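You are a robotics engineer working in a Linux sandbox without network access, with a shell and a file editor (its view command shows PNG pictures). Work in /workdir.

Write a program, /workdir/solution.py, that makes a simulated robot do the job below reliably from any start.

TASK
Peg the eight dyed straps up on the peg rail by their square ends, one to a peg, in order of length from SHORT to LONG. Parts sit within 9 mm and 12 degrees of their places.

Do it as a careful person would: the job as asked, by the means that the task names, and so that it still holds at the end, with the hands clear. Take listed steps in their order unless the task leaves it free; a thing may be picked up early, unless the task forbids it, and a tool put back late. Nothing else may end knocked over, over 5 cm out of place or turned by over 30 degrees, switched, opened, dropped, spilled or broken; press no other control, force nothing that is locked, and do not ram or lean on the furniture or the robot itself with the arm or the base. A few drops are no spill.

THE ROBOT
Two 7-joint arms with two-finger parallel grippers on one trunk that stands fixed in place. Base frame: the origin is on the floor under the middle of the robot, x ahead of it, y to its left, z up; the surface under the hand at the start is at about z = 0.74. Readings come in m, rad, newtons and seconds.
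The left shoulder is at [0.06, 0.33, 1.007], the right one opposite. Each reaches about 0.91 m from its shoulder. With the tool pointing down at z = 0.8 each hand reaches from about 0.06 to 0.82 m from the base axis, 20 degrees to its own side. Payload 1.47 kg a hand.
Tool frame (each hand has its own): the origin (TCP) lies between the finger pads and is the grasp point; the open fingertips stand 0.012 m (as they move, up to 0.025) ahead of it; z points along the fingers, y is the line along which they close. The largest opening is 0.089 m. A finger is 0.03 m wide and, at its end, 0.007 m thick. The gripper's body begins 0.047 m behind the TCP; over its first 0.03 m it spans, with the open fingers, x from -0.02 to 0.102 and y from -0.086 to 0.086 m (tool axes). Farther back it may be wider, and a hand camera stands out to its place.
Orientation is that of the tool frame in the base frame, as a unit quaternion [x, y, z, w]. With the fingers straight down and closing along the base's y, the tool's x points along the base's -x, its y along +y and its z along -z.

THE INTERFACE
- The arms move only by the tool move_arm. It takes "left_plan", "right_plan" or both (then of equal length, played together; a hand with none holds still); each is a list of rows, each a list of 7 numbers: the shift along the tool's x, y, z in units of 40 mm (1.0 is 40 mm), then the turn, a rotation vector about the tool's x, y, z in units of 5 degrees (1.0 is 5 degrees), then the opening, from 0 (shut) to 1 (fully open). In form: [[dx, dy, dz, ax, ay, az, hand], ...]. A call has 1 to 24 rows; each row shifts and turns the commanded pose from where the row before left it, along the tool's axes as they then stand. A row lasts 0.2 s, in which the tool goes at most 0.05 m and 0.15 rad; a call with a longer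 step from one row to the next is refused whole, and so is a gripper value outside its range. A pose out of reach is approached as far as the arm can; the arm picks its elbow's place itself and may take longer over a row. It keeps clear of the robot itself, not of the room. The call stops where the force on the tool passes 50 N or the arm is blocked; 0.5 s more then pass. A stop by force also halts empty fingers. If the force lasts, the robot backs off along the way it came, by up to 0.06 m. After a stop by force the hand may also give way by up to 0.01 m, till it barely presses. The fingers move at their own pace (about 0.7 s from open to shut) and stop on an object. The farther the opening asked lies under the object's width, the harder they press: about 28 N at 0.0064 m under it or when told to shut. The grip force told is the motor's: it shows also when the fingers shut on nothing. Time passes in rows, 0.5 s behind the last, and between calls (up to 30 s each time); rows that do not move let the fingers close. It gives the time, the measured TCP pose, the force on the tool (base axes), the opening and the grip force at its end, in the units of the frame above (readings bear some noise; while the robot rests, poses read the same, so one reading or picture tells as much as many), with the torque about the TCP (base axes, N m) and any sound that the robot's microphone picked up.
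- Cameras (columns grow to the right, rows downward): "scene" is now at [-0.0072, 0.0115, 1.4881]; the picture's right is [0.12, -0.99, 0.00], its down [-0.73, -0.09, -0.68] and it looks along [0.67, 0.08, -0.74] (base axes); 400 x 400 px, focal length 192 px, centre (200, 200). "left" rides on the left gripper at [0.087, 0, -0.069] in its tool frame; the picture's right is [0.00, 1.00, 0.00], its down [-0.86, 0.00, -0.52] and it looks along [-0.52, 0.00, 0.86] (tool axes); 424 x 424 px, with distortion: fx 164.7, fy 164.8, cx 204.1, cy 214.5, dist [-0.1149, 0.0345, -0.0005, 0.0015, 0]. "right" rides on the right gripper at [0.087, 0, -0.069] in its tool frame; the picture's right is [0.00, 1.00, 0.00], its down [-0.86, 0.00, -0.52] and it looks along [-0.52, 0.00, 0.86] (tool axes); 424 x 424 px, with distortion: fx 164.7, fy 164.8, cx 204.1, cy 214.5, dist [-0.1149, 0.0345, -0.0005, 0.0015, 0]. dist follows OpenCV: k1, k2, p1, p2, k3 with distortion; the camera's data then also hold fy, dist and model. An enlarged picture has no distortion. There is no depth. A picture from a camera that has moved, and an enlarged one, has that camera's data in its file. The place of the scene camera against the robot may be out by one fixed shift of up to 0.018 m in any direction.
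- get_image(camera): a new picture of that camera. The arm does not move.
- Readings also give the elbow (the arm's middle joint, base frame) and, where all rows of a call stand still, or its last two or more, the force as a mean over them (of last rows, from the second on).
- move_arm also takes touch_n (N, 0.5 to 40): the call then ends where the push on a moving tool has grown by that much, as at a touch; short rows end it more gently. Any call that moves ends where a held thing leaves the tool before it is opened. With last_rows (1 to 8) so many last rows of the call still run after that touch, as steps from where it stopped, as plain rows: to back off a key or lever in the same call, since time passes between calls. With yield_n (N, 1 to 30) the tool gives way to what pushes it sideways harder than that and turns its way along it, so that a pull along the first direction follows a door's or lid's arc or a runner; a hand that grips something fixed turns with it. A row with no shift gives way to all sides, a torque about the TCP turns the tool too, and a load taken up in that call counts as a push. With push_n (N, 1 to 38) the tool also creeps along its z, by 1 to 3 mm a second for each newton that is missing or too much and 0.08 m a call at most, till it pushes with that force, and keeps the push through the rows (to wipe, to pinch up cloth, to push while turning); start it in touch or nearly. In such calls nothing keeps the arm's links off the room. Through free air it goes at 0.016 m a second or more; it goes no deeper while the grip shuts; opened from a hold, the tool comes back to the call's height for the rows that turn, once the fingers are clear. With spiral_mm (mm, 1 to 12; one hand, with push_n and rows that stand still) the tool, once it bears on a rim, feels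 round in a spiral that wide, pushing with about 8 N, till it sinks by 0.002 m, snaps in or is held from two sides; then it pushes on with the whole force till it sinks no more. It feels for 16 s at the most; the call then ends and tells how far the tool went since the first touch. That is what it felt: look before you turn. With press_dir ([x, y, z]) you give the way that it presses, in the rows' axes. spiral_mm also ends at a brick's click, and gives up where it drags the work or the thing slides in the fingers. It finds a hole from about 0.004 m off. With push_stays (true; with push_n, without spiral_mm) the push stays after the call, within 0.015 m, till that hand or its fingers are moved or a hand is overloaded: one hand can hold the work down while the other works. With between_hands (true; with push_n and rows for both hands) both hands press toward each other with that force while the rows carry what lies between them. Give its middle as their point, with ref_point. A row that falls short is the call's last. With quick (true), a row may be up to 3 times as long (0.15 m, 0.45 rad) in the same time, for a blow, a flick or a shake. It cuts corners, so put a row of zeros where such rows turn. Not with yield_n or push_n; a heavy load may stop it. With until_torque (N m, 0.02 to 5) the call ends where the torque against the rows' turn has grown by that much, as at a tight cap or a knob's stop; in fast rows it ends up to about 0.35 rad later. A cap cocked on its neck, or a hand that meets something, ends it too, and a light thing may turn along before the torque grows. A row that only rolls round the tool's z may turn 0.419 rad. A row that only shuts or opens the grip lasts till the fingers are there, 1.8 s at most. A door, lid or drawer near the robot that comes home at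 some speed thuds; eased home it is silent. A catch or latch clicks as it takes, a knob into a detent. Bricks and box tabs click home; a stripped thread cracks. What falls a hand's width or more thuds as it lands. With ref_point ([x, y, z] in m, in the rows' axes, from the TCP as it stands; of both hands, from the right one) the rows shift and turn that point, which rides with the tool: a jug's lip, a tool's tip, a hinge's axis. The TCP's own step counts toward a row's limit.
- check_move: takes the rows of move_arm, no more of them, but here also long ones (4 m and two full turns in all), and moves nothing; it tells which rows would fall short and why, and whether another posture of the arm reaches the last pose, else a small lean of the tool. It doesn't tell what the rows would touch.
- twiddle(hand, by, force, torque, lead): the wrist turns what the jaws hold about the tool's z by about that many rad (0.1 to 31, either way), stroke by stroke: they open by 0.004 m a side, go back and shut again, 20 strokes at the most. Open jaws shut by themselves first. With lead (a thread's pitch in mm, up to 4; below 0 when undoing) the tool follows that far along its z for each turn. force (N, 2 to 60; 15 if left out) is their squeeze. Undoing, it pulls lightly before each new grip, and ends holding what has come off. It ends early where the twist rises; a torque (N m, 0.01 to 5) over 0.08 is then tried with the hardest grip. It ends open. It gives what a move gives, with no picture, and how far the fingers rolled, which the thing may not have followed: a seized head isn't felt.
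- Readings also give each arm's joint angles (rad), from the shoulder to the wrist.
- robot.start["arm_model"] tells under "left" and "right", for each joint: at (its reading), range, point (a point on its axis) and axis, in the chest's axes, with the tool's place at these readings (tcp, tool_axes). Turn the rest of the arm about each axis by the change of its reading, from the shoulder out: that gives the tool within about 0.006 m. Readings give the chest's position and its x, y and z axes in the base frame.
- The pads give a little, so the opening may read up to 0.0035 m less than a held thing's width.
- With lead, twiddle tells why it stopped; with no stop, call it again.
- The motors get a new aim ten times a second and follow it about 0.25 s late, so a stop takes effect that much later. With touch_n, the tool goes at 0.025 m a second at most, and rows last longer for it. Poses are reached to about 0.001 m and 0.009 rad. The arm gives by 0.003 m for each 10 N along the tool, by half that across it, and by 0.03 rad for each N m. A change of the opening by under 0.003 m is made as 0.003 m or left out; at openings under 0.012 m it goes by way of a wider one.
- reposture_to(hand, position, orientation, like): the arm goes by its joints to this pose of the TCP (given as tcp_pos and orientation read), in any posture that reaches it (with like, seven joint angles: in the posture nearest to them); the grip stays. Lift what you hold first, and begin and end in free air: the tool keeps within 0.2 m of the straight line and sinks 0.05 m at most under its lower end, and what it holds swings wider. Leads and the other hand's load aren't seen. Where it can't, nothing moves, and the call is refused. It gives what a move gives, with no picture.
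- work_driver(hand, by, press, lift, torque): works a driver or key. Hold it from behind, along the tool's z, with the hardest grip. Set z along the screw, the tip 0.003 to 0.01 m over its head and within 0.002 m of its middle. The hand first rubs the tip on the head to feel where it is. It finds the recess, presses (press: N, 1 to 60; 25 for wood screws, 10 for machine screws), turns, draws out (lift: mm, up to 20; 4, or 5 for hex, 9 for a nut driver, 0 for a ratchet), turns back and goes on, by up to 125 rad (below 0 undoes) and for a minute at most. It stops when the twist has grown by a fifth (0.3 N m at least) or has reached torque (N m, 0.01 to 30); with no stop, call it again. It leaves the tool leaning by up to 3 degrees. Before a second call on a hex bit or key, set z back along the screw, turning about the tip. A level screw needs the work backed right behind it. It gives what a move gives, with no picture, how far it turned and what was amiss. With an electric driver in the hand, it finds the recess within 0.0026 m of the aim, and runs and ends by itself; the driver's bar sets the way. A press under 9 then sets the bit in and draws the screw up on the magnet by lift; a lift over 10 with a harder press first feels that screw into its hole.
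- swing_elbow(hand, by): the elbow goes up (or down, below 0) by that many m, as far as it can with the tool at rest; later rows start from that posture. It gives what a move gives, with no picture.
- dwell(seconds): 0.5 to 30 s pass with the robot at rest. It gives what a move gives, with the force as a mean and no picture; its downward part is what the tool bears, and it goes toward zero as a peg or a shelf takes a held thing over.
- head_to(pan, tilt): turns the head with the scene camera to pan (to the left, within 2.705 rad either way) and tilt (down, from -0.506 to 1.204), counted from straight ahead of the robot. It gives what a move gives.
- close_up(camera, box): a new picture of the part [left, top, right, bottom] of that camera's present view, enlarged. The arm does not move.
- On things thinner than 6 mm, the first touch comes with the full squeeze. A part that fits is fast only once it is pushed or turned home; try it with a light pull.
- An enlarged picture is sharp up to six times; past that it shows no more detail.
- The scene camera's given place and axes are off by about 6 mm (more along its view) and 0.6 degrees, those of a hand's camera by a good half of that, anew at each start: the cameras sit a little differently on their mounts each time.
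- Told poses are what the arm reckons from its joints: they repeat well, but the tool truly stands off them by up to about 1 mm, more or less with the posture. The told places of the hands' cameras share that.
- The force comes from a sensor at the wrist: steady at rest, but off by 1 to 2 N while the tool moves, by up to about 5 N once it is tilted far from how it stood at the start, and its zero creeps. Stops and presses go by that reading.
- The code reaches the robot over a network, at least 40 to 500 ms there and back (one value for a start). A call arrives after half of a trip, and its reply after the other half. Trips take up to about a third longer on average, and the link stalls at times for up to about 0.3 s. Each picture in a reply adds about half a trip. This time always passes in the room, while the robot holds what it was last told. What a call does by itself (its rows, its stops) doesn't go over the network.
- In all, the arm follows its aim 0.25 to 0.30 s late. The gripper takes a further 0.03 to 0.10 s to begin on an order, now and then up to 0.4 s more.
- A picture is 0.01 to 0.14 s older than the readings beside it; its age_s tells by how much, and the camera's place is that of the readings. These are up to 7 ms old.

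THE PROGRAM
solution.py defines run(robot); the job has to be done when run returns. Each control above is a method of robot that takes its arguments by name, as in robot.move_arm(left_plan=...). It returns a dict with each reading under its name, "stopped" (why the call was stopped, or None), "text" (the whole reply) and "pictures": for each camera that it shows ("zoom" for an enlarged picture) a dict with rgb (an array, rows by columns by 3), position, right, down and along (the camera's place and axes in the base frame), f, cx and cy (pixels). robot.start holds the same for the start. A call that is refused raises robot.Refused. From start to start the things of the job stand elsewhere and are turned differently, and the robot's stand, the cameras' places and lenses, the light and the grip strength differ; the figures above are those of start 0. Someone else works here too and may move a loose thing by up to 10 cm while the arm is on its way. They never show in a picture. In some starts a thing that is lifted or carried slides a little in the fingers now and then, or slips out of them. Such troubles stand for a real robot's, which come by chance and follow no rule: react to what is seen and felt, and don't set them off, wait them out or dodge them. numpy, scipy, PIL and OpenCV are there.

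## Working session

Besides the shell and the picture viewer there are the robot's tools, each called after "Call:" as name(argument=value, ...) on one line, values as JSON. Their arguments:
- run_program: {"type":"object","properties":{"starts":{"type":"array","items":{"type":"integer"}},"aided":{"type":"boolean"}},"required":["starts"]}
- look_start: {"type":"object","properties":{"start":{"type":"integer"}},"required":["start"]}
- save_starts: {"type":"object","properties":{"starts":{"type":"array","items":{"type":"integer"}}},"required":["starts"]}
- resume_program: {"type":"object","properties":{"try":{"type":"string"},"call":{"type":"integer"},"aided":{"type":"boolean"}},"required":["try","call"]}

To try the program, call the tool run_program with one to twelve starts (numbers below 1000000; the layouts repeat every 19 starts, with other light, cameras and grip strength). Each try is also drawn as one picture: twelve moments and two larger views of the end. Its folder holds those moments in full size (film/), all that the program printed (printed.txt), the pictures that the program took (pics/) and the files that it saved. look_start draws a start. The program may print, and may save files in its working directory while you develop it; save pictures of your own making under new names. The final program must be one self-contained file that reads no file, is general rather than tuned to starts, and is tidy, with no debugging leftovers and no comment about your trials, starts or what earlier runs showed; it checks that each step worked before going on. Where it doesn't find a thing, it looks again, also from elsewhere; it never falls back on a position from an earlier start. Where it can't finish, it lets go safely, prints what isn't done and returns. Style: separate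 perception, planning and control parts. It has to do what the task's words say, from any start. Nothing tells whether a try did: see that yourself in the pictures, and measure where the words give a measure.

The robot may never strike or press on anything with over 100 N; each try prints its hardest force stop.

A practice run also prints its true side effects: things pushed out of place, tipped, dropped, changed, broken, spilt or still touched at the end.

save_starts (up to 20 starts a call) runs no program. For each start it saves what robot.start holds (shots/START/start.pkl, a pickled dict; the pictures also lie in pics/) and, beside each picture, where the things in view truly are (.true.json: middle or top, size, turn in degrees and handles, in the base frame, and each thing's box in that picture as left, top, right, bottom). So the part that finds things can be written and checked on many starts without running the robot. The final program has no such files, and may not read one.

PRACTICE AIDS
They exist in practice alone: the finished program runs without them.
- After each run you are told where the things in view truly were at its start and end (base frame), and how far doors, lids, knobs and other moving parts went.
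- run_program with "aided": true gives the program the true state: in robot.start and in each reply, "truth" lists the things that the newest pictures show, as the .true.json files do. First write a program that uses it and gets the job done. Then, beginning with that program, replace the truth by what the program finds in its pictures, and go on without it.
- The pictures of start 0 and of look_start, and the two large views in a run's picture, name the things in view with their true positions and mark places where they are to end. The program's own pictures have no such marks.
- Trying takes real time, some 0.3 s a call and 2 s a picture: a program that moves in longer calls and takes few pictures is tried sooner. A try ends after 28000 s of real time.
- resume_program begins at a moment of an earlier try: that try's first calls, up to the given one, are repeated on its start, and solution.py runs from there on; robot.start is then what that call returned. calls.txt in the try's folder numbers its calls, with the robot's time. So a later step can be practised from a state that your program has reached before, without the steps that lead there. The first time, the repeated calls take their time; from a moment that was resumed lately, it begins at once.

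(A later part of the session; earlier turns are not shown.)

View /tmp/m.png

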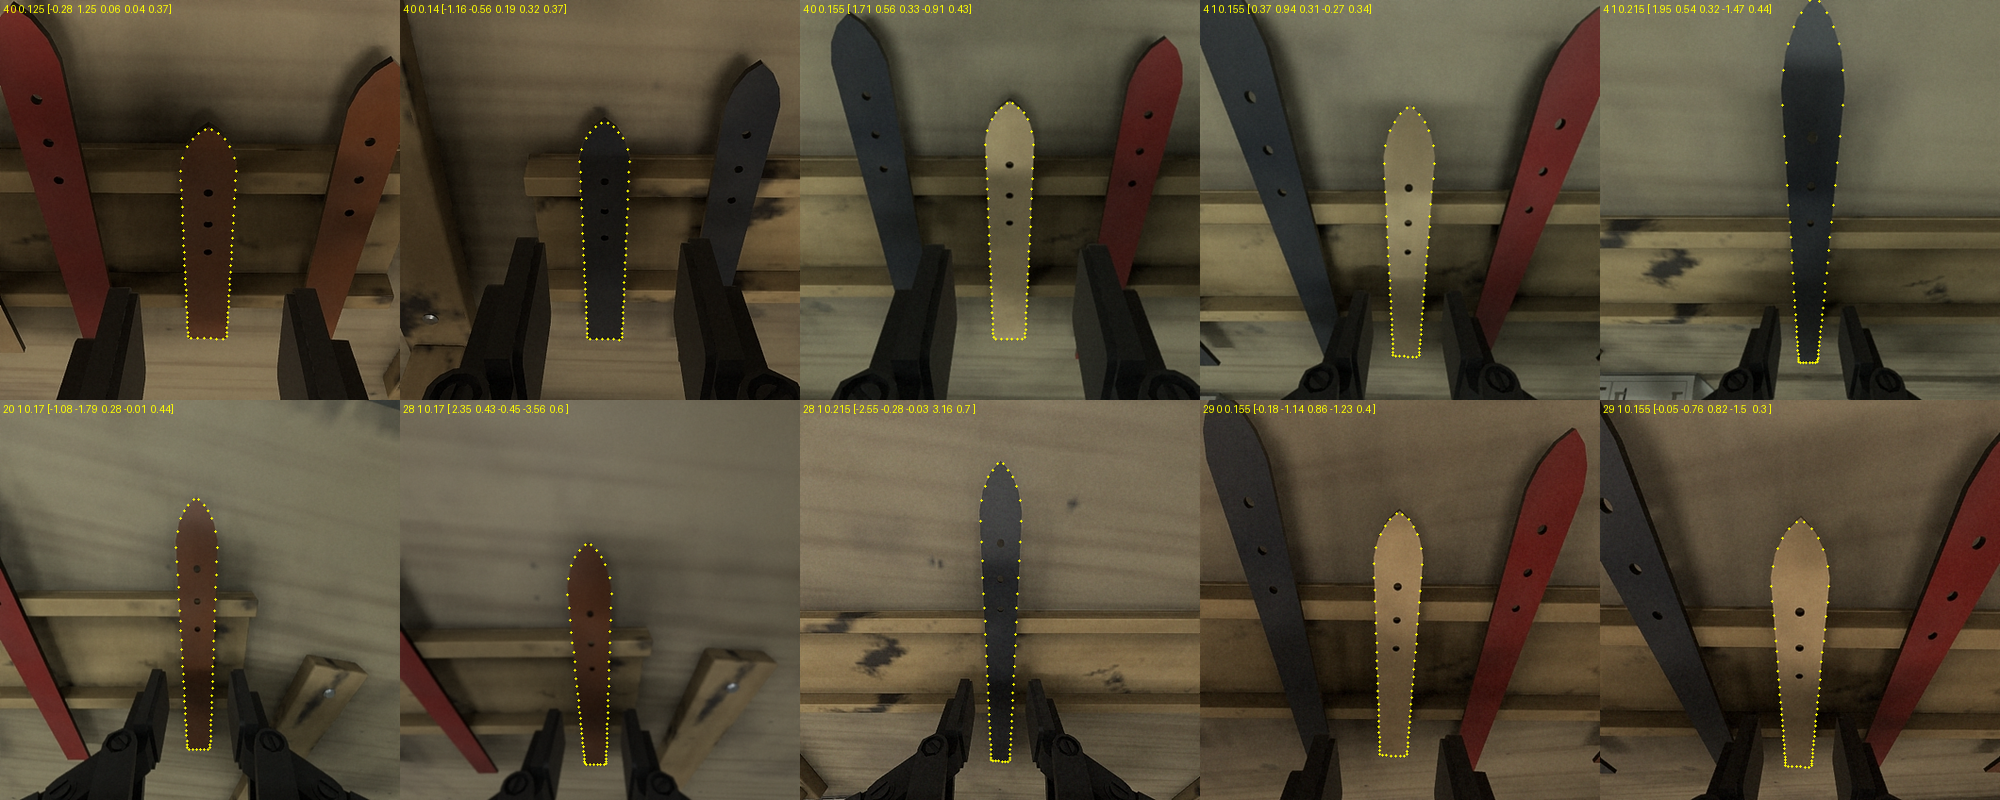

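```bash
cd /workdir; ls; ls dev dev/src; wc -l dev/src/*; cat dev/src/a_head.py dev/src/b_see.py
```

```text
dev
pics
runs
shots
solution.py
start0
trace.txt
dev:
aid1.py
base.py
data.py
e1.py
e2.py
e3.py
e4.py
kin.py
lib0.py
mont.py
p1.py
p2.py
p3.py
p4.py
p5.py
p6.py
p7.py
resume.py
showlog.py
slip.py
src
sumtr.py
t1.py
t10.py
t2.py
t3.py
t4.py
t5.py
t6.py
t7.py
t8.py
t9.py
truth.py
vis.py
x1.py

dev/src:
a_head.py
b_see.py
c_plan.py
d_ctl.py
e_job.py
  115 dev/src/a_head.py
  275 dev/src/b_see.py
  288 dev/src/c_plan.py
   92 dev/src/d_ctl.py
   95 dev/src/e_job.py
  865 total
"""Peg eight straps up on a rail by their square ends, in order of length from SHORT to LONG.

One hand takes a strap by its edges and holds it upright under its peg. The other presses the peg
open; the strap is raised into it, and let go once a light pull shows that the peg holds it.
Lengths are in metres, angles in radians and forces in newtons.
"""
from dataclasses import dataclass, replace
from itertools import product

import cv2
import numpy as np
from scipy import ndimage
from scipy.optimize import least_squares
from scipy.spatial.transform import Rotation

HANDS = ("left", "right")
OTHER = {"left": "right", "right": "left"}
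SIDE = {"left": 1, "right": -1}
UP = np.array([0.0, 0.0, 1.0])

TABLE = 0.74
COUNT = 8
STRAP_WIDTH, STRAP_THICKNESS = 0.019, 0.003
TAPER = [(0.0158, 0.0095), (0.0089, 0.0076), (0.0034, 0.0043), (0, 0)]  # (from point, half width)
REST_HEIGHT = 0.018             # of the ribs that the straps lie on
PEG_PITCH, PEG_WIDTH = 0.06, 0.013
PEG_TIP = (-0.0048, -0.035)     # lower front edge of a peg: (ahead of, above) its hinge
PEG_TAIL = (-0.0115, 0.032)     # upper front edge
SEAT = (-0.001, -0.0135)        # square end of a strap that is pegged up

FULL_OPENING, OPENING = 0.089, 0.036
FINGER_AHEAD, FINGER_WIDTH, FINGER_THICKNESS = 0.024, 0.03, 0.007
PAD_CORNER, TIP_CORNER = (-0.015, 0.021), (0.014, 0.024)    # (x, z) of the fingers' outline


class Setback(Exception):
    """A step did not work out."""


# ======================================================================================= geometry

class Pose:
    """A frame: its origin p and its axes (the columns of R). pose @ x maps points or poses."""

    def __init__(self, p=(0, 0, 0), R=np.eye(3)):
        self.p, self.R = np.array(p, float), np.array(R, float)

    def __matmul__(self, other):
        if isinstance(other, Pose):
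            return Pose(self @ other.p, self.R @ other.R)
        return np.asarray(other) @ self.R.T + self.p

    def inverse(self):
        return Pose(-self.R.T @ self.p, self.R.T)

    def moved(self, shift):
        return Pose(self.p + shift, self.R)

    def turn_to(self, other):
        """The rotation vector, in own axes, that leads to the other's orientation."""
        return Rotation.from_matrix(self.R.T @ other.R).as_rotvec()

    def toward(self, other, share):
        return (self @ turned(*self.turn_to(other) * share)).moved((other.p - self.p) * share)


def turned(x=0.0, y=0.0, z=0.0):
    return Pose(R=Rotation.from_rotvec([x, y, z]).as_matrix())


def norm(v):
    return np.linalg.norm(v, axis=-1)


def unit(v):
    return v / (norm(v)[..., None] + 1e-12)


DOWN = turned(y=np.pi)


@dataclass
class Strap:
    """Its frame lies in the middle of the square end: x runs to the point, z into the face."""
    pose: Pose
    length: float

    def at(self, share):
        return self.pose @ np.multiply.outer(share, [self.length, 0, 0])

    def covers(self, points):
        local = self.pose.inverse() @ points - (self.length / 2, 0, 0)
        return (abs(local[:, :2]) < (self.length / 2 + 0.01, STRAP_WIDTH / 2)).all()


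@dataclass
class Rail:
    """Its frame lies amid the pegs' hinges: x away from the robot, y to the left, z up."""
    pose: Pose

    def peg(self, index, point=(0, 0)):
        """A point (ahead of, above) the hinge of a peg; pegs count from the left."""
        return self.pose @ [point[0], ((COUNT - 1) / 2 - index) * PEG_PITCH, point[1]]

    def shift(self, ahead=0.0, left=0.0, up=0.0):
        return self.pose.R @ [ahead, left, up]

    def seat(self, index):
        """The pose of a strap that hangs in this peg."""
        return Pose(self.peg(index, SEAT), self.pose.R @ turned(y=np.pi / 2).R)

    def depth(self, points):
        """How far points lie behind the plane that the straps hang in."""
        return (points - self.pose.p) @ self.pose.R[:, 0]


# ===================================================================================== perception

CLEAR = 0.35    # the least support that a strap counts as seen with


class View:
    """A picture with its camera. The camera's frame: x to the right, y down, z along the view."""

    def __init__(self, picture, correction=Pose()):
        axes = np.column_stack([picture["right"], picture["down"], picture["along"]])
        self.pose = Pose(picture["position"], Rotation.from_matrix(axes).as_matrix()) @ correction
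        self.focal = np.array([picture["f"], picture.get("fy", picture["f"])])
        self.centre = np.array([picture["cx"], picture["cy"]]) - 0.5
        self.radial = picture.get("dist", (0, 0))[:2]
        self.rgb = np.asarray(picture["rgb"], np.float32)

    def pixels(self, points):
        local = self.pose.inverse() @ points
        flat = local[..., :2] / np.maximum(local[..., 2:], 1e-3)
        square = np.minimum((flat ** 2).sum(-1, keepdims=True), 3)
        bend = 1 + self.radial[0] * square + self.radial[1] * square ** 2
        return flat * bend * self.focal + self.centre

    def rays(self, pixels):
        """The directions of these pixels of an undistorted view."""
        flat = (pixels - self.centre) / self.focal
        return np.insert(flat, 2, 1, axis=-1) @ self.pose.R.T

    def on_level(self, pixels, height):
        rays = self.rays(pixels)
        return self.pose.p + rays * (height - self.pose.p[2]) / np.minimum(rays[..., 2:], -1e-3)

    def pixel_size(self, points):
        return abs((points - self.pose.p) @ self.pose.R[:, 2:]) / self.focal[0]

    def shows(self, points):
        pixels = self.pixels(points)
        return ((pixels > 1) & (pixels < len(self.rgb) - 2)).all(-1)

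    def colours(self, grid):
        """The colours seen at a two-dimensional array of points."""
        rgb = cv2.remap(self.rgb, self.pixels(grid).astype(np.float32), None, cv2.INTER_LINEAR,
                        borderMode=cv2.BORDER_REPLICATE)
        return rgb + HUE * (rgb - rgb.mean(2, keepdims=True))


def patches(mask, least):
    """Boxes (left, top, right, bottom) round the patches of a mask that have so many pixels."""
    stats = cv2.connectedComponentsWithStats(mask.astype(np.uint8))[2][1:]
    stats = stats[stats[:, 4] >= least]
    return np.c_[stats[:, :2], stats[:, :2] + stats[:, 2:4]] - 0.5


def mount_correction(view, tool, opening):
    """How a hand's camera truly sits on its mount, from the dark fingers before a light ground."""
    brightness = cv2.blur(view.rgb, (3, 3)).max(2)
    boxes = patches(brightness < 0.55 * np.percentile(brightness, 75), brightness.size / 25)
    if len(boxes) != 2:
        return None
    left, right = boxes[boxes[:, 0].argsort()]
    marks = tool @ [(PAD_CORNER[0], -opening / 2, PAD_CORNER[1]),
                    (PAD_CORNER[0], opening / 2, PAD_CORNER[1]), (TIP_CORNER[0], 0, TIP_CORNER[1])]

    def misfit(shift):
        pixels = view.pixels(marks - view.pose.R @ shift)
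        return pixels[(0, 1, 2), (0, 0, 1)] - (left[2], right[0], (left[1] + right[1]) / 2)

    shift = least_squares(misfit, np.zeros(3)).x
    return Pose(shift) if norm(shift) < 0.02 else None


def peg_spots(view):
    """The middles of the strongly coloured patches in a view; wood's hues do not count."""
    rgb = cv2.GaussianBlur(view.rgb, (0, 0), 0.7)
    brightness = rgb.min(2)
    red, green, blue = (rgb / np.median(rgb[brightness >= np.percentile(brightness, 80)], 0)).T
    excess = np.max([blue - np.maximum(red, green), green - red, 0.8 * (red - 2 * green + blue)], 0)
    boxes = patches((excess > 0.08 + 0.1 * (red + green + blue)).T, 12)
    return (boxes[:, :2] + boxes[:, 2:]) / 2


def find_rail(view):
    """The rail, roughly: a level row of evenly spaced coloured spots, seen from above."""
    rays = view.rays(peg_spots(view))
    rays = rays[rays[:, 2] < -0.1]
    rays /= -rays[:, 2:]
    best, least = None, 0.15 * PEG_PITCH
    for first, last in product(rays, rays):
        across = first - last
        if across[1] <= abs(across[0]):
            continue
        drop = (COUNT - 1) * PEG_PITCH / norm(across)
        error = drop * norm(np.linspace(first, last, COUNT)[:, None] - rays).min(1).max()
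        middle = view.pose.p + drop * (first + last) / 2
        if error < least and middle[2] > TABLE + 0.15:
            best, least = Rail(turned(z=np.arctan2(-across[0], across[1])).moved(middle)), error
    return best


def fit_rail(views, rail):
    """The rail that fits the pegs in these views best, or None if they do not bear it out."""
    corners = np.array([[rail.pose.inverse() @ rail.peg(index, (face * ahead, above))
                         + (0, side * PEG_WIDTH / 2, 0)
                         for ahead, above in (PEG_TIP, PEG_TAIL)
                         for face in (1, -1) for side in (1, -1)] for index in range(COUNT)])

    def middle(view, index, change):
        pixels = view.pixels(rail.pose @ turned(z=change[3]).moved(change[:3]) @ corners[index])
        return (pixels.min(0) + pixels.max(0)) / 2

    def misfit(change):
        offsets = [spots - middle(view, index, change) for view, spots, index in pegs]
        return np.concatenate([offset[norm(offset).argmin()] for offset in offsets])

    sightings = [(view, peg_spots(view)) for view in views]
    for _ in range(2):
        pegs = [(view, spots, index) for view, spots in sightings for index in range(COUNT)
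                if len(spots) and view.shows(rail.pose @ corners[index]).all()]
        if len(pegs) < 4:
            return None
        fit = least_squares(misfit, np.zeros(4), loss="soft_l1", x_scale=0.01)
        rail = Rail(rail.pose @ turned(z=fit.x[3]).moved(fit.x[:3]))
    return rail if np.median(abs(fit.fun)) < 3 else None


def overhead(views, middle, span):
    """Views from one place, joined into one that looks straight down: a pixel to a millimetre."""
    eye, size = views[0].pose.p, int(1000 * span)
    offset = 1000 * (middle - eye)
    joined = View({"position": eye, "right": (0, -1, 0), "down": (-1, 0, 0), "along": -UP,
                   "f": -offset[2], "cx": size / 2 + offset[1], "cy": size / 2 + offset[0],
                   "rgb": np.zeros((size, size, 3))})
    grid = joined.on_level(np.indices((size, size)).T, middle[2])
    for view in views:
        joined.rgb = np.where(view.shows(grid)[..., None], cv2.remap(view.rgb, view.pixels(grid).astype(np.float32), None, cv2.INTER_LINEAR), joined.rgb)
    return joined


def outline(length):
    """Points round a strap's face, in its frame: on the edge, their outward directions, points of
    the face close by, and which part of the strap they belong to."""
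    corners = np.array([(0, 0, 0), (0, STRAP_WIDTH / 2, 0), (0.008, STRAP_WIDTH / 2, 0)]
                       + [(length - back, half, 0) for back, half in TAPER])
    counts, parts = (3, 2, 24, 1, 2, 2), ("square", "square", "sides", "point", "point", "point")
    edge = np.repeat(np.arange(len(counts)), counts)
    share = np.concatenate([(np.arange(count) + 0.5) / count for count in counts])
    along = np.diff(corners, axis=0)[edge]
    half = corners[edge] + along * share[:, None] - UP * STRAP_THICKNESS / 2
    points, outward = (np.r_[some, some * (1, -1, 1)] for some in (half, unit(np.cross(UP, along))))
    face = np.clip(points, (0.012, -0.004, -1), (length - 0.018, 0.004, 1))
    return points, outward, face, np.tile(np.repeat(parts, counts), 2)


def in_sight(view, strap, hidden):
    """Which points of a strap's outline a view shows, if this stretch of the strap is hidden."""
    points = outline(strap.length)[0]
    return view.shows(strap.pose @ points) & (np.digitize(points[:, 0], hidden) != 1)


def support(view, strap, hidden=(0, 0)):
    """How clearly the view shows the least clear part of this strap's outline: 1 at best."""
    shown = in_sight(view, strap, hidden)
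    if shown.sum() < 16:
        return 0.0
    points, outward, face, part = (values[shown] for values in outline(strap.length))
    margin = outward * (0.0008 + 1.2 * view.pixel_size(strap.pose @ points))
    face, inner, outer = view.colours(strap.pose @ [face, points - margin, points + margin])
    inner, outer = norm(inner - face), norm(outer - face)
    clearness = (outer - inner) / (outer + inner + 8)
    return min(clearness[part == kind].mean() for kind in set(part))


def find_edges(view, strap, reach):
    """Where the face's colour ends within reach of the outline (with no reach: the sharpest edges
    right at it). Gives their pixels and normals; these are zero where there is no edge."""
    points, outward, face, _ = outline(strap.length)
    points, outward = strap.pose @ points, outward @ strap.pose.R.T
    pixel = view.pixel_size(points)
    offsets = np.linspace(-1, 1, 61) * np.maximum(reach, 1.5 * pixel)
    inner, outer = (view.colours(points[:, None] + outward[:, None] * (offsets + s)[..., None])
                    for s in (-pixel, pixel))
    strength = step = norm(outer - inner)
    if reach:
        colours = view.colours(strap.pose @ face[:, None])
        colours = [np.median(colours[abs(face[:, 0] - x) < 3 * reach], 0) for x in face[:, 0]]
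        strength = 1 / (norm(inner - colours) + KAPPA) - 1 / (norm(outer - colours) + KAPPA)
    best = ndimage.gaussian_filter1d(strength, SIG, mode="constant").argmax(1)
    best = np.arange(len(best)), best
    edges = points + outward * offsets[best][:, None]
    pixels = view.pixels(edges)
    tangents = unit(view.pixels(edges + 1e-4 * np.cross(strap.pose.R[:, 2], outward)) - pixels)
    return pixels, tangents[:, ::-1] * (1, -1) * (step[best] > 7)[:, None]


def fit_strap(view, strap, spread, reach=0.008, hidden=(0, 0)):
    """Fit a strap's outline, but for a hidden stretch, to the edges within reach. spread tells how
    far its middle may be off, how far it may be turned (in its own axes) and its length be out."""
    def varied(x):
        change = x * spread
        length = strap.length + change[6]
        middle = turned(*change[3:6]).moved(change[:3] + (strap.length / 2, 0, 0))
        return Strap(strap.pose @ middle @ Pose([-length / 2, 0, 0]), length)

    def misfit(x):
        trial = varied(x)
        errors = ((view.pixels(trial.pose @ outline(trial.length)[0]) - edges) * normals).sum(1)
        return np.r_[leeway * np.arcsinh(errors[shown] / leeway), 0.5 * x]

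    x = np.zeros(len(spread))
    for within in (reach, reach / 2, reach / 4, 0):
        shown, leeway = in_sight(view, varied(x), hidden), 0.3 + 100 * within
        edges, normals = find_edges(view, varied(x), within)
        x = least_squares(misfit, x, max_nfev=20).x
    return varied(x)


def best_run(gains):
    """The first and last index of the run with the greatest sum, and that sum."""
    sums = np.r_[0, np.cumsum(gains)]
    last = (sums - np.minimum.accumulate(sums)).argmax()
    first = sums[:last + 1].argmin()
    return first, last - 1, sums[last] - sums[first]


def find_bands(view, height):
    """Plain, level bands of a strap's width along straight edges: their ends, best first."""
    detector = cv2.createLineSegmentDetector()
    lines = [detector.detect(view.rgb[..., k].astype(np.uint8))[0] for k in (0, 2)]
    lines = np.reshape([line for some in lines if some is not None for line in some], (-1, 2, 2))
    stations = np.arange(-0.24, 0.24, 0.002)
    lanes = np.array([-0.7, -0.33, -0.16, 0.16, 0.33, 0.7]) * STRAP_WIDTH
    bands = []
    for (a, b), side in product(view.on_level(lines, height), (1, -1)):
        if not 0.025 < norm(b - a) < 0.3:
            continue
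        along = unit(b - a)
        across = np.cross(UP, along)
        spine = (a + b + side * STRAP_WIDTH * across) / 2 + np.outer(stations, along)
        strip = view.colours(spine[:, None] + np.outer(lanes, across))
        face = strip[:, 1:-1].mean(1)
        colour = np.median(face[abs(stations) < norm(b - a) / 2], 0)
        alike = (norm(face - colour) < 20 + 0.22 * norm(colour)) & view.shows(spine)
        edged = (norm(strip[:, (0, -1)] - face[:, None]).min(1)
                 > 8 + 2 * norm(strip[:, 1:-1] - face[:, None]).max(1))
        first, last, score = best_run(np.where(alike, np.where(edged, 1, -0.4), -0.7))
        if score > 25:
            bands.append((score, spine[first], spine[last]))
    return [band[1:] for band in sorted(bands, key=lambda band: -band[0])]


def lying_between(square, point):
    along = unit(point - square)
    axes = np.column_stack([along, np.cross(along, UP), -UP])
    return Strap(Pose(square - UP * STRAP_THICKNESS / 2, axes), norm(point - square) + TAPER[1][0])


def find_straps(view, height, spread):
    """The straps that lie in a view at about this height."""
    straps, tried = [], []
    for a, b in find_bands(view, height):
        middle = (a + b) / 2
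        if (any(strap.covers(np.array([a + middle, b + middle]) / 2) for strap in straps)
                or any(norm(middle - other) < 0.004 for other in tried)):
            continue
        tried.append(middle)
        fits = [fit_strap(view, lying_between(*ends), spread) for ends in ((a, b), (b, a))]
        strap = max(fits, key=lambda fit: support(view, fit))
        DBG.append((strap,support(view,strap),min(support(view,f) for f in fits)))
        if support(view, strap) > CLEAR and strap.length > 0.08 and view.shows(strap.at([0, 1])).all():
            straps.append(strap)
    return straps
DBG=[]
import os
KAPPA,SIG,HUE=[float(x) for x in os.environ.get('PAR','30 3 2').split()]
```

```bash
cd /workdir; cat dev/src/c_plan.py
```

```text
# ======================================================================================= planning

PARK = np.array([0.1, -0.8, 0.0, 2.2, 0.0, 1.6, -2.2])
LIMIT_MARGIN = 0.2
TRANSIT_GAP, WORK_GAP = 0.025, 0.004
FINGER_BALLS = 6
PRESS_STROKE, PRESS_TRAVEL = 0.016, 0.0105    # asked of the arm, and needed at the peg's tail
STRETCHED = 0.5                               # elbow angle


def hand_balls(opening):
    """Balls (x, y, z, radius) that cover a hand, in its tool frame; the fingers come first."""
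    half = opening / 2
    paired = [(0.011, half + 0.003, 0.020, 0.005), (-0.011, half + 0.003, 0.020, 0.005),
              (0, half + 0.002, -0.002, 0.015), (0, half + 0.015, -0.028, 0.018),
              (0, 0.043 + 0.6 * half, -0.048, 0.015), (0, 0.026, -0.072, 0.032),
              (0, 0.022, -0.10, 0.036), (0, 0.012, -0.135, 0.042), (0, 0.04, -0.17, 0.016),
              (-0.046, 0.015, -0.092, 0.017), (-0.046, 0.015, -0.112, 0.017),
              (0.086, 0.007, -0.078, 0.018)]
    single = [(0.058, 0, -0.105, 0.016), (0, 0, -0.17, 0.044), (0, 0, -0.21, 0.044),
              (0, 0, -0.255, 0.047)]
    return np.array([(x, y * s, z, r) for x, y, z, r in paired for s in (1, -1)] + single)


class Arm:
    """Kinematics and bulk of one arm. Postures are rows of seven joint angles."""

    def __init__(self, start, hand):
        model = start["arm_model"][hand]
        chest = np.array(start["chest position"])
        self.side = SIDE[hand]
        self.at = np.array(model["at"])
        self.low, self.high = np.array(model["range"]).T
        self.points = np.array(model["point"]) + chest
        self.axes = unit(np.array(model["axis"]))
        self.cross = [np.cross(np.eye(3), axis) for axis in self.axes]
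        self.tool = Pose(model["tcp"] + chest,
                         Rotation.from_matrix(np.transpose(model["tool_axes"])).as_matrix())

    def forward(self, q):
        """Tool positions, tool axes, joint points and joint axes of the postures."""
        R, t = np.tile(np.eye(3), (len(q), 1, 1)), np.zeros((len(q), 3))
        points, axes = np.zeros((2, len(q), 7, 3))
        for i, cross in enumerate(self.cross):
            points[:, i], axes[:, i] = R @ self.points[i] + t, R @ self.axes[i]
            angle = (q[:, i] - self.at[i])[:, None, None]
            R = R @ (np.eye(3) + np.sin(angle) * cross + (1 - np.cos(angle)) * (cross @ cross))
            t = points[:, i] - R @ self.points[i]
        return R @ self.tool.p + t, R @ self.tool.R, points, axes

    def pose(self, posture):
        p, R = self.forward(posture[None])[:2]
        return Pose(p[0], R[0])

    def solve(self, pose, q, rounds):
        """The postures nearest to q that reach the pose, and which of them do."""
        low, high = self.low + LIMIT_MARGIN, self.high - LIMIT_MARGIN
        for _ in range(rounds):
            p, R, points, axes = self.forward(q)
            D = pose.R @ R.transpose(0, 2, 1)
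            spin = (D - D.transpose(0, 2, 1))[:, (2, 0, 1), (1, 2, 0)]
            spin = unit(spin) * np.arctan2(norm(spin), np.einsum("nii->n", D) - 1)[:, None]
            error = np.c_[pose.p - p, 0.3 * spin]
            J = np.concatenate([np.cross(axes, p[:, None] - points), 0.3 * axes], 2)
            damping = (1e-6 + 0.02 * norm(error) ** 2)[:, None, None] * np.eye(6)
            step = J @ np.linalg.solve(J.transpose(0, 2, 1) @ J + damping, error[..., None])
            step /= np.maximum(1, 2 * abs(step).max(1, keepdims=True))
            q = np.clip(q + step[..., 0], low, high)
        return q, norm(error) < 5e-4

    def balls(self, q, carried):
        """Centres and radii of balls over the tool (given in its frame) and then the links."""
        p, R, points, axes = self.forward(q)
        shoulder, upper, elbow, wrist = points[:, 1:5].transpose(1, 0, 2)
        fore = axes[:, 4] * ((elbow - wrist) * axes[:, 4]).sum(1, keepdims=True)
        a, b, c = (axes[:, 1::2] * self.side).transpose(1, 0, 2)
        links = [(wrist + 0.058 * c, 0.048), (wrist - 0.012 * c, 0.05),
                 (wrist + 0.15 * fore + 0.058 * c, 0.048), (wrist + 0.3 * fore + 0.015 * c, 0.052),
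                 (wrist + 0.47 * fore, 0.05), (wrist + 0.63 * fore + 0.02 * b, 0.058),
                 ((elbow + wrist) / 2 + 0.35 * fore + 0.06 * b, 0.06), (elbow + 0.065 * b, 0.06),
                 (elbow, 0.06), (0.2 * shoulder + 0.8 * upper, 0.06),
                 (0.45 * shoulder + 0.55 * upper - 0.03 * a, 0.062),
                 (0.7 * shoulder + 0.3 * upper - 0.07 * a, 0.065), (shoulder - 0.075 * a, 0.07),
                 (shoulder, 0.075), (shoulder - 0.1 * UP, 0.08), (shoulder - 0.2 * UP, 0.08)]
        on_tool = p[:, None] + carried[:, :3] @ R.transpose(0, 2, 1)
        centres = np.concatenate([on_tool, np.stack([centre for centre, _ in links], 1)], 1)
        return centres, np.r_[carried[:, 3], [radius for _, radius in links]]


def furniture(rail, hung, lying):
    """The frame and the boxes (low corner, high corner) in it that the arms keep off."""
    if rail is None:
        return Pose(), np.array([[(0.5, -2, 0), (2, 2, 1.08)], [(-1, 0.62, 0), (2, 2, 2)],
                                 [(-1, -2, 0), (2, -0.62, 2)]])
    end, table = (COUNT - 1) / 2 * PEG_PITCH, TABLE - rail.pose.p[2]
    boxes = [[(0.002, -end - 0.1, -0.022), (0.03, end + 0.1, 0.03)], [(0.16, -2, -1), (2, 2, 1)]]
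    for s in (1, -1):
        boxes += [[(-0.002, s * (end + 0.032), -1), (0.04, s * (end + 0.072), 0)],
                  [(-0.24, s * (end + 0.032), -1), (0, s * (end + 0.072), table + 0.015)],
                  [(-2, s * 0.72, -1), (2, s * 2, 1)]]
    if lying:
        ends = rail.pose.inverse() @ np.vstack([strap.at([0, 1]) for strap in lying])
        boxes.append([ends.min(0) - (0.01, 0.03, 1), ends.max(0) + (0.01, 0.03, 0.001)])
    for index in range(COUNT):
        y = end - index * PEG_PITCH
        boxes.append([(PEG_TAIL[0], y - 0.007, PEG_TIP[1]), (0.012, y + 0.007, PEG_TAIL[1])])
        if index in hung:
            boxes.append([(-0.004, y - 0.012, SEAT[1] - hung[index]), (0.002, y + 0.012, 0)])
    return rail.pose, np.sort(boxes, 1)


class Space:
    """What one arm may do, with what it holds, among the furniture and beside the other arm."""

    def __init__(self, arms, hand, other_posture, obstacles, opening=OPENING, load=None):
        self.arm, (self.frame, self.boxes) = arms[hand], obstacles
        self.carried = hand_balls(opening)
        self.working = FINGER_BALLS
        self.loaded = load is not None
        if self.loaded:
            spine = load.at(np.linspace(0.03, 0.97, 8))
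            self.carried = np.r_[np.c_[spine, np.full(len(spine), 0.006)], self.carried]
            self.working += len(spine)
        centres, radii = arms[OTHER[hand]].balls(other_posture[None], hand_balls(OPENING))
        mast = [(-0.04, 0, z) for z in np.arange(0.8, 1.6, 0.1)]
        self.others, self.other_radii = np.r_[centres[0], mast], np.r_[radii, [0.1] * len(mast)]

    def gap(self, q, at_work=False):
        """The least clearance of each posture. At work, fingers and load may touch things."""
        centres, radii = self.arm.balls(q, self.carried[self.working if at_work else 0:])
        gap = centres[..., 2] - TABLE
        local = self.frame.inverse() @ centres
        for low, high in self.boxes:
            gap = np.minimum(gap, norm(local - np.clip(local, low, high)))
        squares = ((centres ** 2).sum(2)[..., None] - 2 * centres @ self.others.T
                   + (self.others ** 2).sum(1))
        gap = np.minimum(gap, (np.sqrt(abs(squares)) - self.other_radii).min(2) - 0.008)
        own = norm(centres[:, :-12, None] - centres[:, None, -7:]) - radii[-7:]
        gap[:, :-12] = np.minimum(gap[:, :-12], own.min(2))
        return (gap - radii)[:, :-3].min(1)

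    def trace(self, q, poses):
        """Follow straight tool moves from postures q at poses[0]: the last postures and a cost."""
        cost = np.zeros(len(q))
        for start, end in zip(poses[:1] + poses, poses):
            steps = int(norm(end.p - start.p) / 0.04 + norm(start.turn_to(end)) / 0.2) + 1
            for share in np.arange(1, steps + 1) / steps:
                before = q
                q, reached = self.arm.solve(start.toward(end, share), q, 5)
                gap = self.gap(q, at_work=True)
                spare = np.minimum(q - self.arm.low, self.arm.high - q)
                strain = (12 * (np.clip(0.6 - spare, 0, 1) ** 2).sum(1) + 2 * norm(q - before)
                          + 3 * np.clip(1 - gap / 0.04, 0, 1) ** 2)
                cost = np.where(reached & (gap > WORK_GAP), np.maximum(cost, strain), np.inf)
        return q, cost

    def postures(self, poses):
        """All ways to make these straight moves: first postures, last postures and costs."""
        seeds = np.random.default_rng(0).uniform([-0.5, -0.6, -1.8, 0.8, -2.6, -1.2, -2.8],
                                                 [2.2, 1.5, 1.2, 2.6, 2.6, 1.8, 2.8], (80, 7))
        first, reached = self.arm.solve(poses[0], seeds, 30)
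        first = first[reached]
        last, cost = self.trace(first, poses)
        good = np.isfinite(cost)
        return first[good], last[good], cost[good]

    def path(self, start, goal):
        """Postures from start to goal with free straight joint moves between them, or None."""
        ends = np.array([start, goal])
        margin = min(TRANSIT_GAP, self.gap(ends).min() - 0.002)
        tools = self.arm.forward(ends)[0]
        slack = 0.07 if self.loaded else 0.25

        def reach(a, b):
            """The postures from a toward b that are free, and whether that is all of them."""
            q = np.linspace(a, b, int(abs(b - a).max() / 0.04) + 2)
            p = self.arm.forward(q)[0]
            near = ((p > tools.min(0) - slack) & (p < tools.max(0) + slack)).all(1)
            free = near & (self.gap(q) > margin)
            return (q, True) if free.all() else (q[:max(free.argmin(), 1)], False)

        def shortened(route):
            dense = np.vstack([np.linspace(a, b, 5)[1:] for a, b in zip(route, route[1:])])
            result = [start]
            while len(dense):
                k = next((k for k in range(len(dense) - 1, 0, -1)
                          if reach(result[-1], dense[k])[1]), 0)
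                result.append(dense[k])
                dense = dense[k + 1:]
            return result

        if reach(start, goal)[1]:
            return [start, goal]
        random = np.random.default_rng(0)
        first, last = self.arm.pose(start), self.arm.pose(goal)
        trees = [[[start]], [[goal]]]
        for attempt in range(300):
            share, spread = random.uniform(), min(1.0, 0.15 + attempt / 100)
            aim = first.toward(last, share).moved(random.normal([-0.03, 0, 0.03], 0.1) * spread)
            seed = start + share * (goal - start) + random.normal(0, spread, 7)
            target = self.arm.solve(aim @ turned(*random.normal(0, spread / 2, 3)), seed[None], 6)
            target, routes = target[0][0], [None, None]
            for k in (0, 1) if attempt % 2 else (1, 0):
                route = min(trees[k], key=lambda route: norm(route[-1] - target))
                free, joined = reach(route[-1], target)
                target = free[-1 if joined else 2 * len(free) // 3]
                routes[k] = route + [target]
                trees[k].append(routes[k])
            if joined:
                return shortened(routes[0] + routes[1][-2::-1])
        return None


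def grasp_on(station, lean, bite, reverse=False):
    """The tool's pose in a strap's frame: so far from the square end, leaning toward the point
    (or the square end if below 0), the fingertips reaching so far past the strap's middle plane.
    The camera is on the side of the point unless reversed."""
    back = FINGER_AHEAD - (bite - FINGER_WIDTH / 2 * abs(np.sin(lean))) / np.cos(lean)
    return (Pose([station, 0, 0]) @ turned(y=-lean) @ turned(z=np.pi * reverse)
            @ Pose([0, 0, -back]))


def fetch_moves(rail, strap, grasp):
    """Tool poses: looking at the strap, over it, at it, lifted, drawn out from the rail, clear."""
    at = strap.pose @ grasp
    over = at.moved(0.025 * UP)
    hover = at.moved(rail.shift(-np.clip(rail.depth(at.p) + 0.12, 0, 0.2), 0, 0.07))
    under = np.clip(rail.depth(np.r_[strap.at([0, 1]), [at.p + rail.shift(0.06)]]).max() + 0.06,
                    0, None)
    drawn = over.moved(rail.shift(-under))
    return [hover, over, at, over, drawn, drawn.moved(0.06 * UP)]


def hang_moves(rail, peg, held):
    """Tool poses: before the peg, lowered, under it, in it, upright in it, withdrawn.
    A strap that was taken with a lean goes in aslant, which keeps the wrist off the table."""
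    lean = np.arcsin(-held.pose.R[2, 0])
    upright = rail.seat(peg) @ held.pose.inverse()
    aslant = rail.seat(peg) @ turned(y=np.clip(0.6 * lean, 0, 0.2)) @ held.pose.inverse()
    way_in = [(-0.05, 0.01), (-0.035, -0.027), (-0.004, -0.027), (-0.002, 0)]
    return ([aslant.moved(rail.shift(ahead, 0, up)) for ahead, up in way_in]
            + [upright.moved(rail.shift(-0.001)), upright.moved(rail.shift(-0.06, 0, 0.015))])


def press_moves(rail, peg, hand, swing, dip, stroke):
    """Tool poses of the shut hand, camera uppermost: waiting, near the peg's tail, pressing it."""
    R = (rail.pose @ turned(z=-SIDE[hand] * swing) @ turned(y=np.pi / 2 + dip)
         @ turned(z=np.pi)).R
    edge = [0, -SIDE[hand] * (FINGER_THICKNESS - 0.001), FINGER_AHEAD + 0.001]
    touching = Pose(rail.peg(peg, PEG_TAIL) - R @ edge, R)
    return [touching.moved(rail.shift(-0.035, 0, 0.01) - 0.03 * R[:, 2]),
            touching.moved(rail.shift(-0.007)), touching.moved(rail.shift(stroke))]


def plan_fetch(spaces, postures, rail, strap, peg):
    """The best hand, grasp, and postures to begin the fetching and the hanging in, or None."""
    best, least = None, np.inf
    for hand, lean in product(HANDS, np.radians([0, 8, 15, 22])):
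        grasp = grasp_on(strap.length / 2 - 0.008, lean, 0.011)
        first, last, fetching = spaces[hand].postures(fetch_moves(rail, strap, grasp))
        if not len(first):
            continue
        held = replace(strap, pose=grasp.inverse())
        stage, _, hanging = spaces[hand].postures(hang_moves(rail, peg, held))
        if not len(stage):
            continue
        fetching += 0.15 * norm(first - postures[hand]) + 2 * lean
        cost = fetching[:, None] + hanging + 0.5 * norm(last[:, None] - stage)
        if cost.min() < least:
            i, j = np.unravel_index(cost.argmin(), cost.shape)
            best, least = (hand, grasp, first[i], stage[j]), cost.min()
    return best


def plan_press(space, posture, rail, peg, hand):
    """The tool poses that press a peg open and the posture to begin them in, or None."""
    toward = rail.pose.R.T @ (rail.peg(peg) - space.arm.points[0])
    outstretched = np.degrees(np.arctan2(-SIDE[hand] * toward[1], toward[0])), 14
    best, least = None, np.inf
    for rank, (swing, dip) in enumerate([(35, 25), (45, 30), (35, 40), (55, 40), outstretched]):
        poses = press_moves(rail, peg, hand, *np.radians([swing, dip]), PRESS_STROKE)
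        first, _, cost = space.postures(poses if dip > 14 else poses[:2])
        cost += 0.3 * norm(first - posture) + 0.5 * rank
        if len(first) and cost.min() < least:
            best, least = (poses, first[cost.argmin()]), cost.min()
    return best
```

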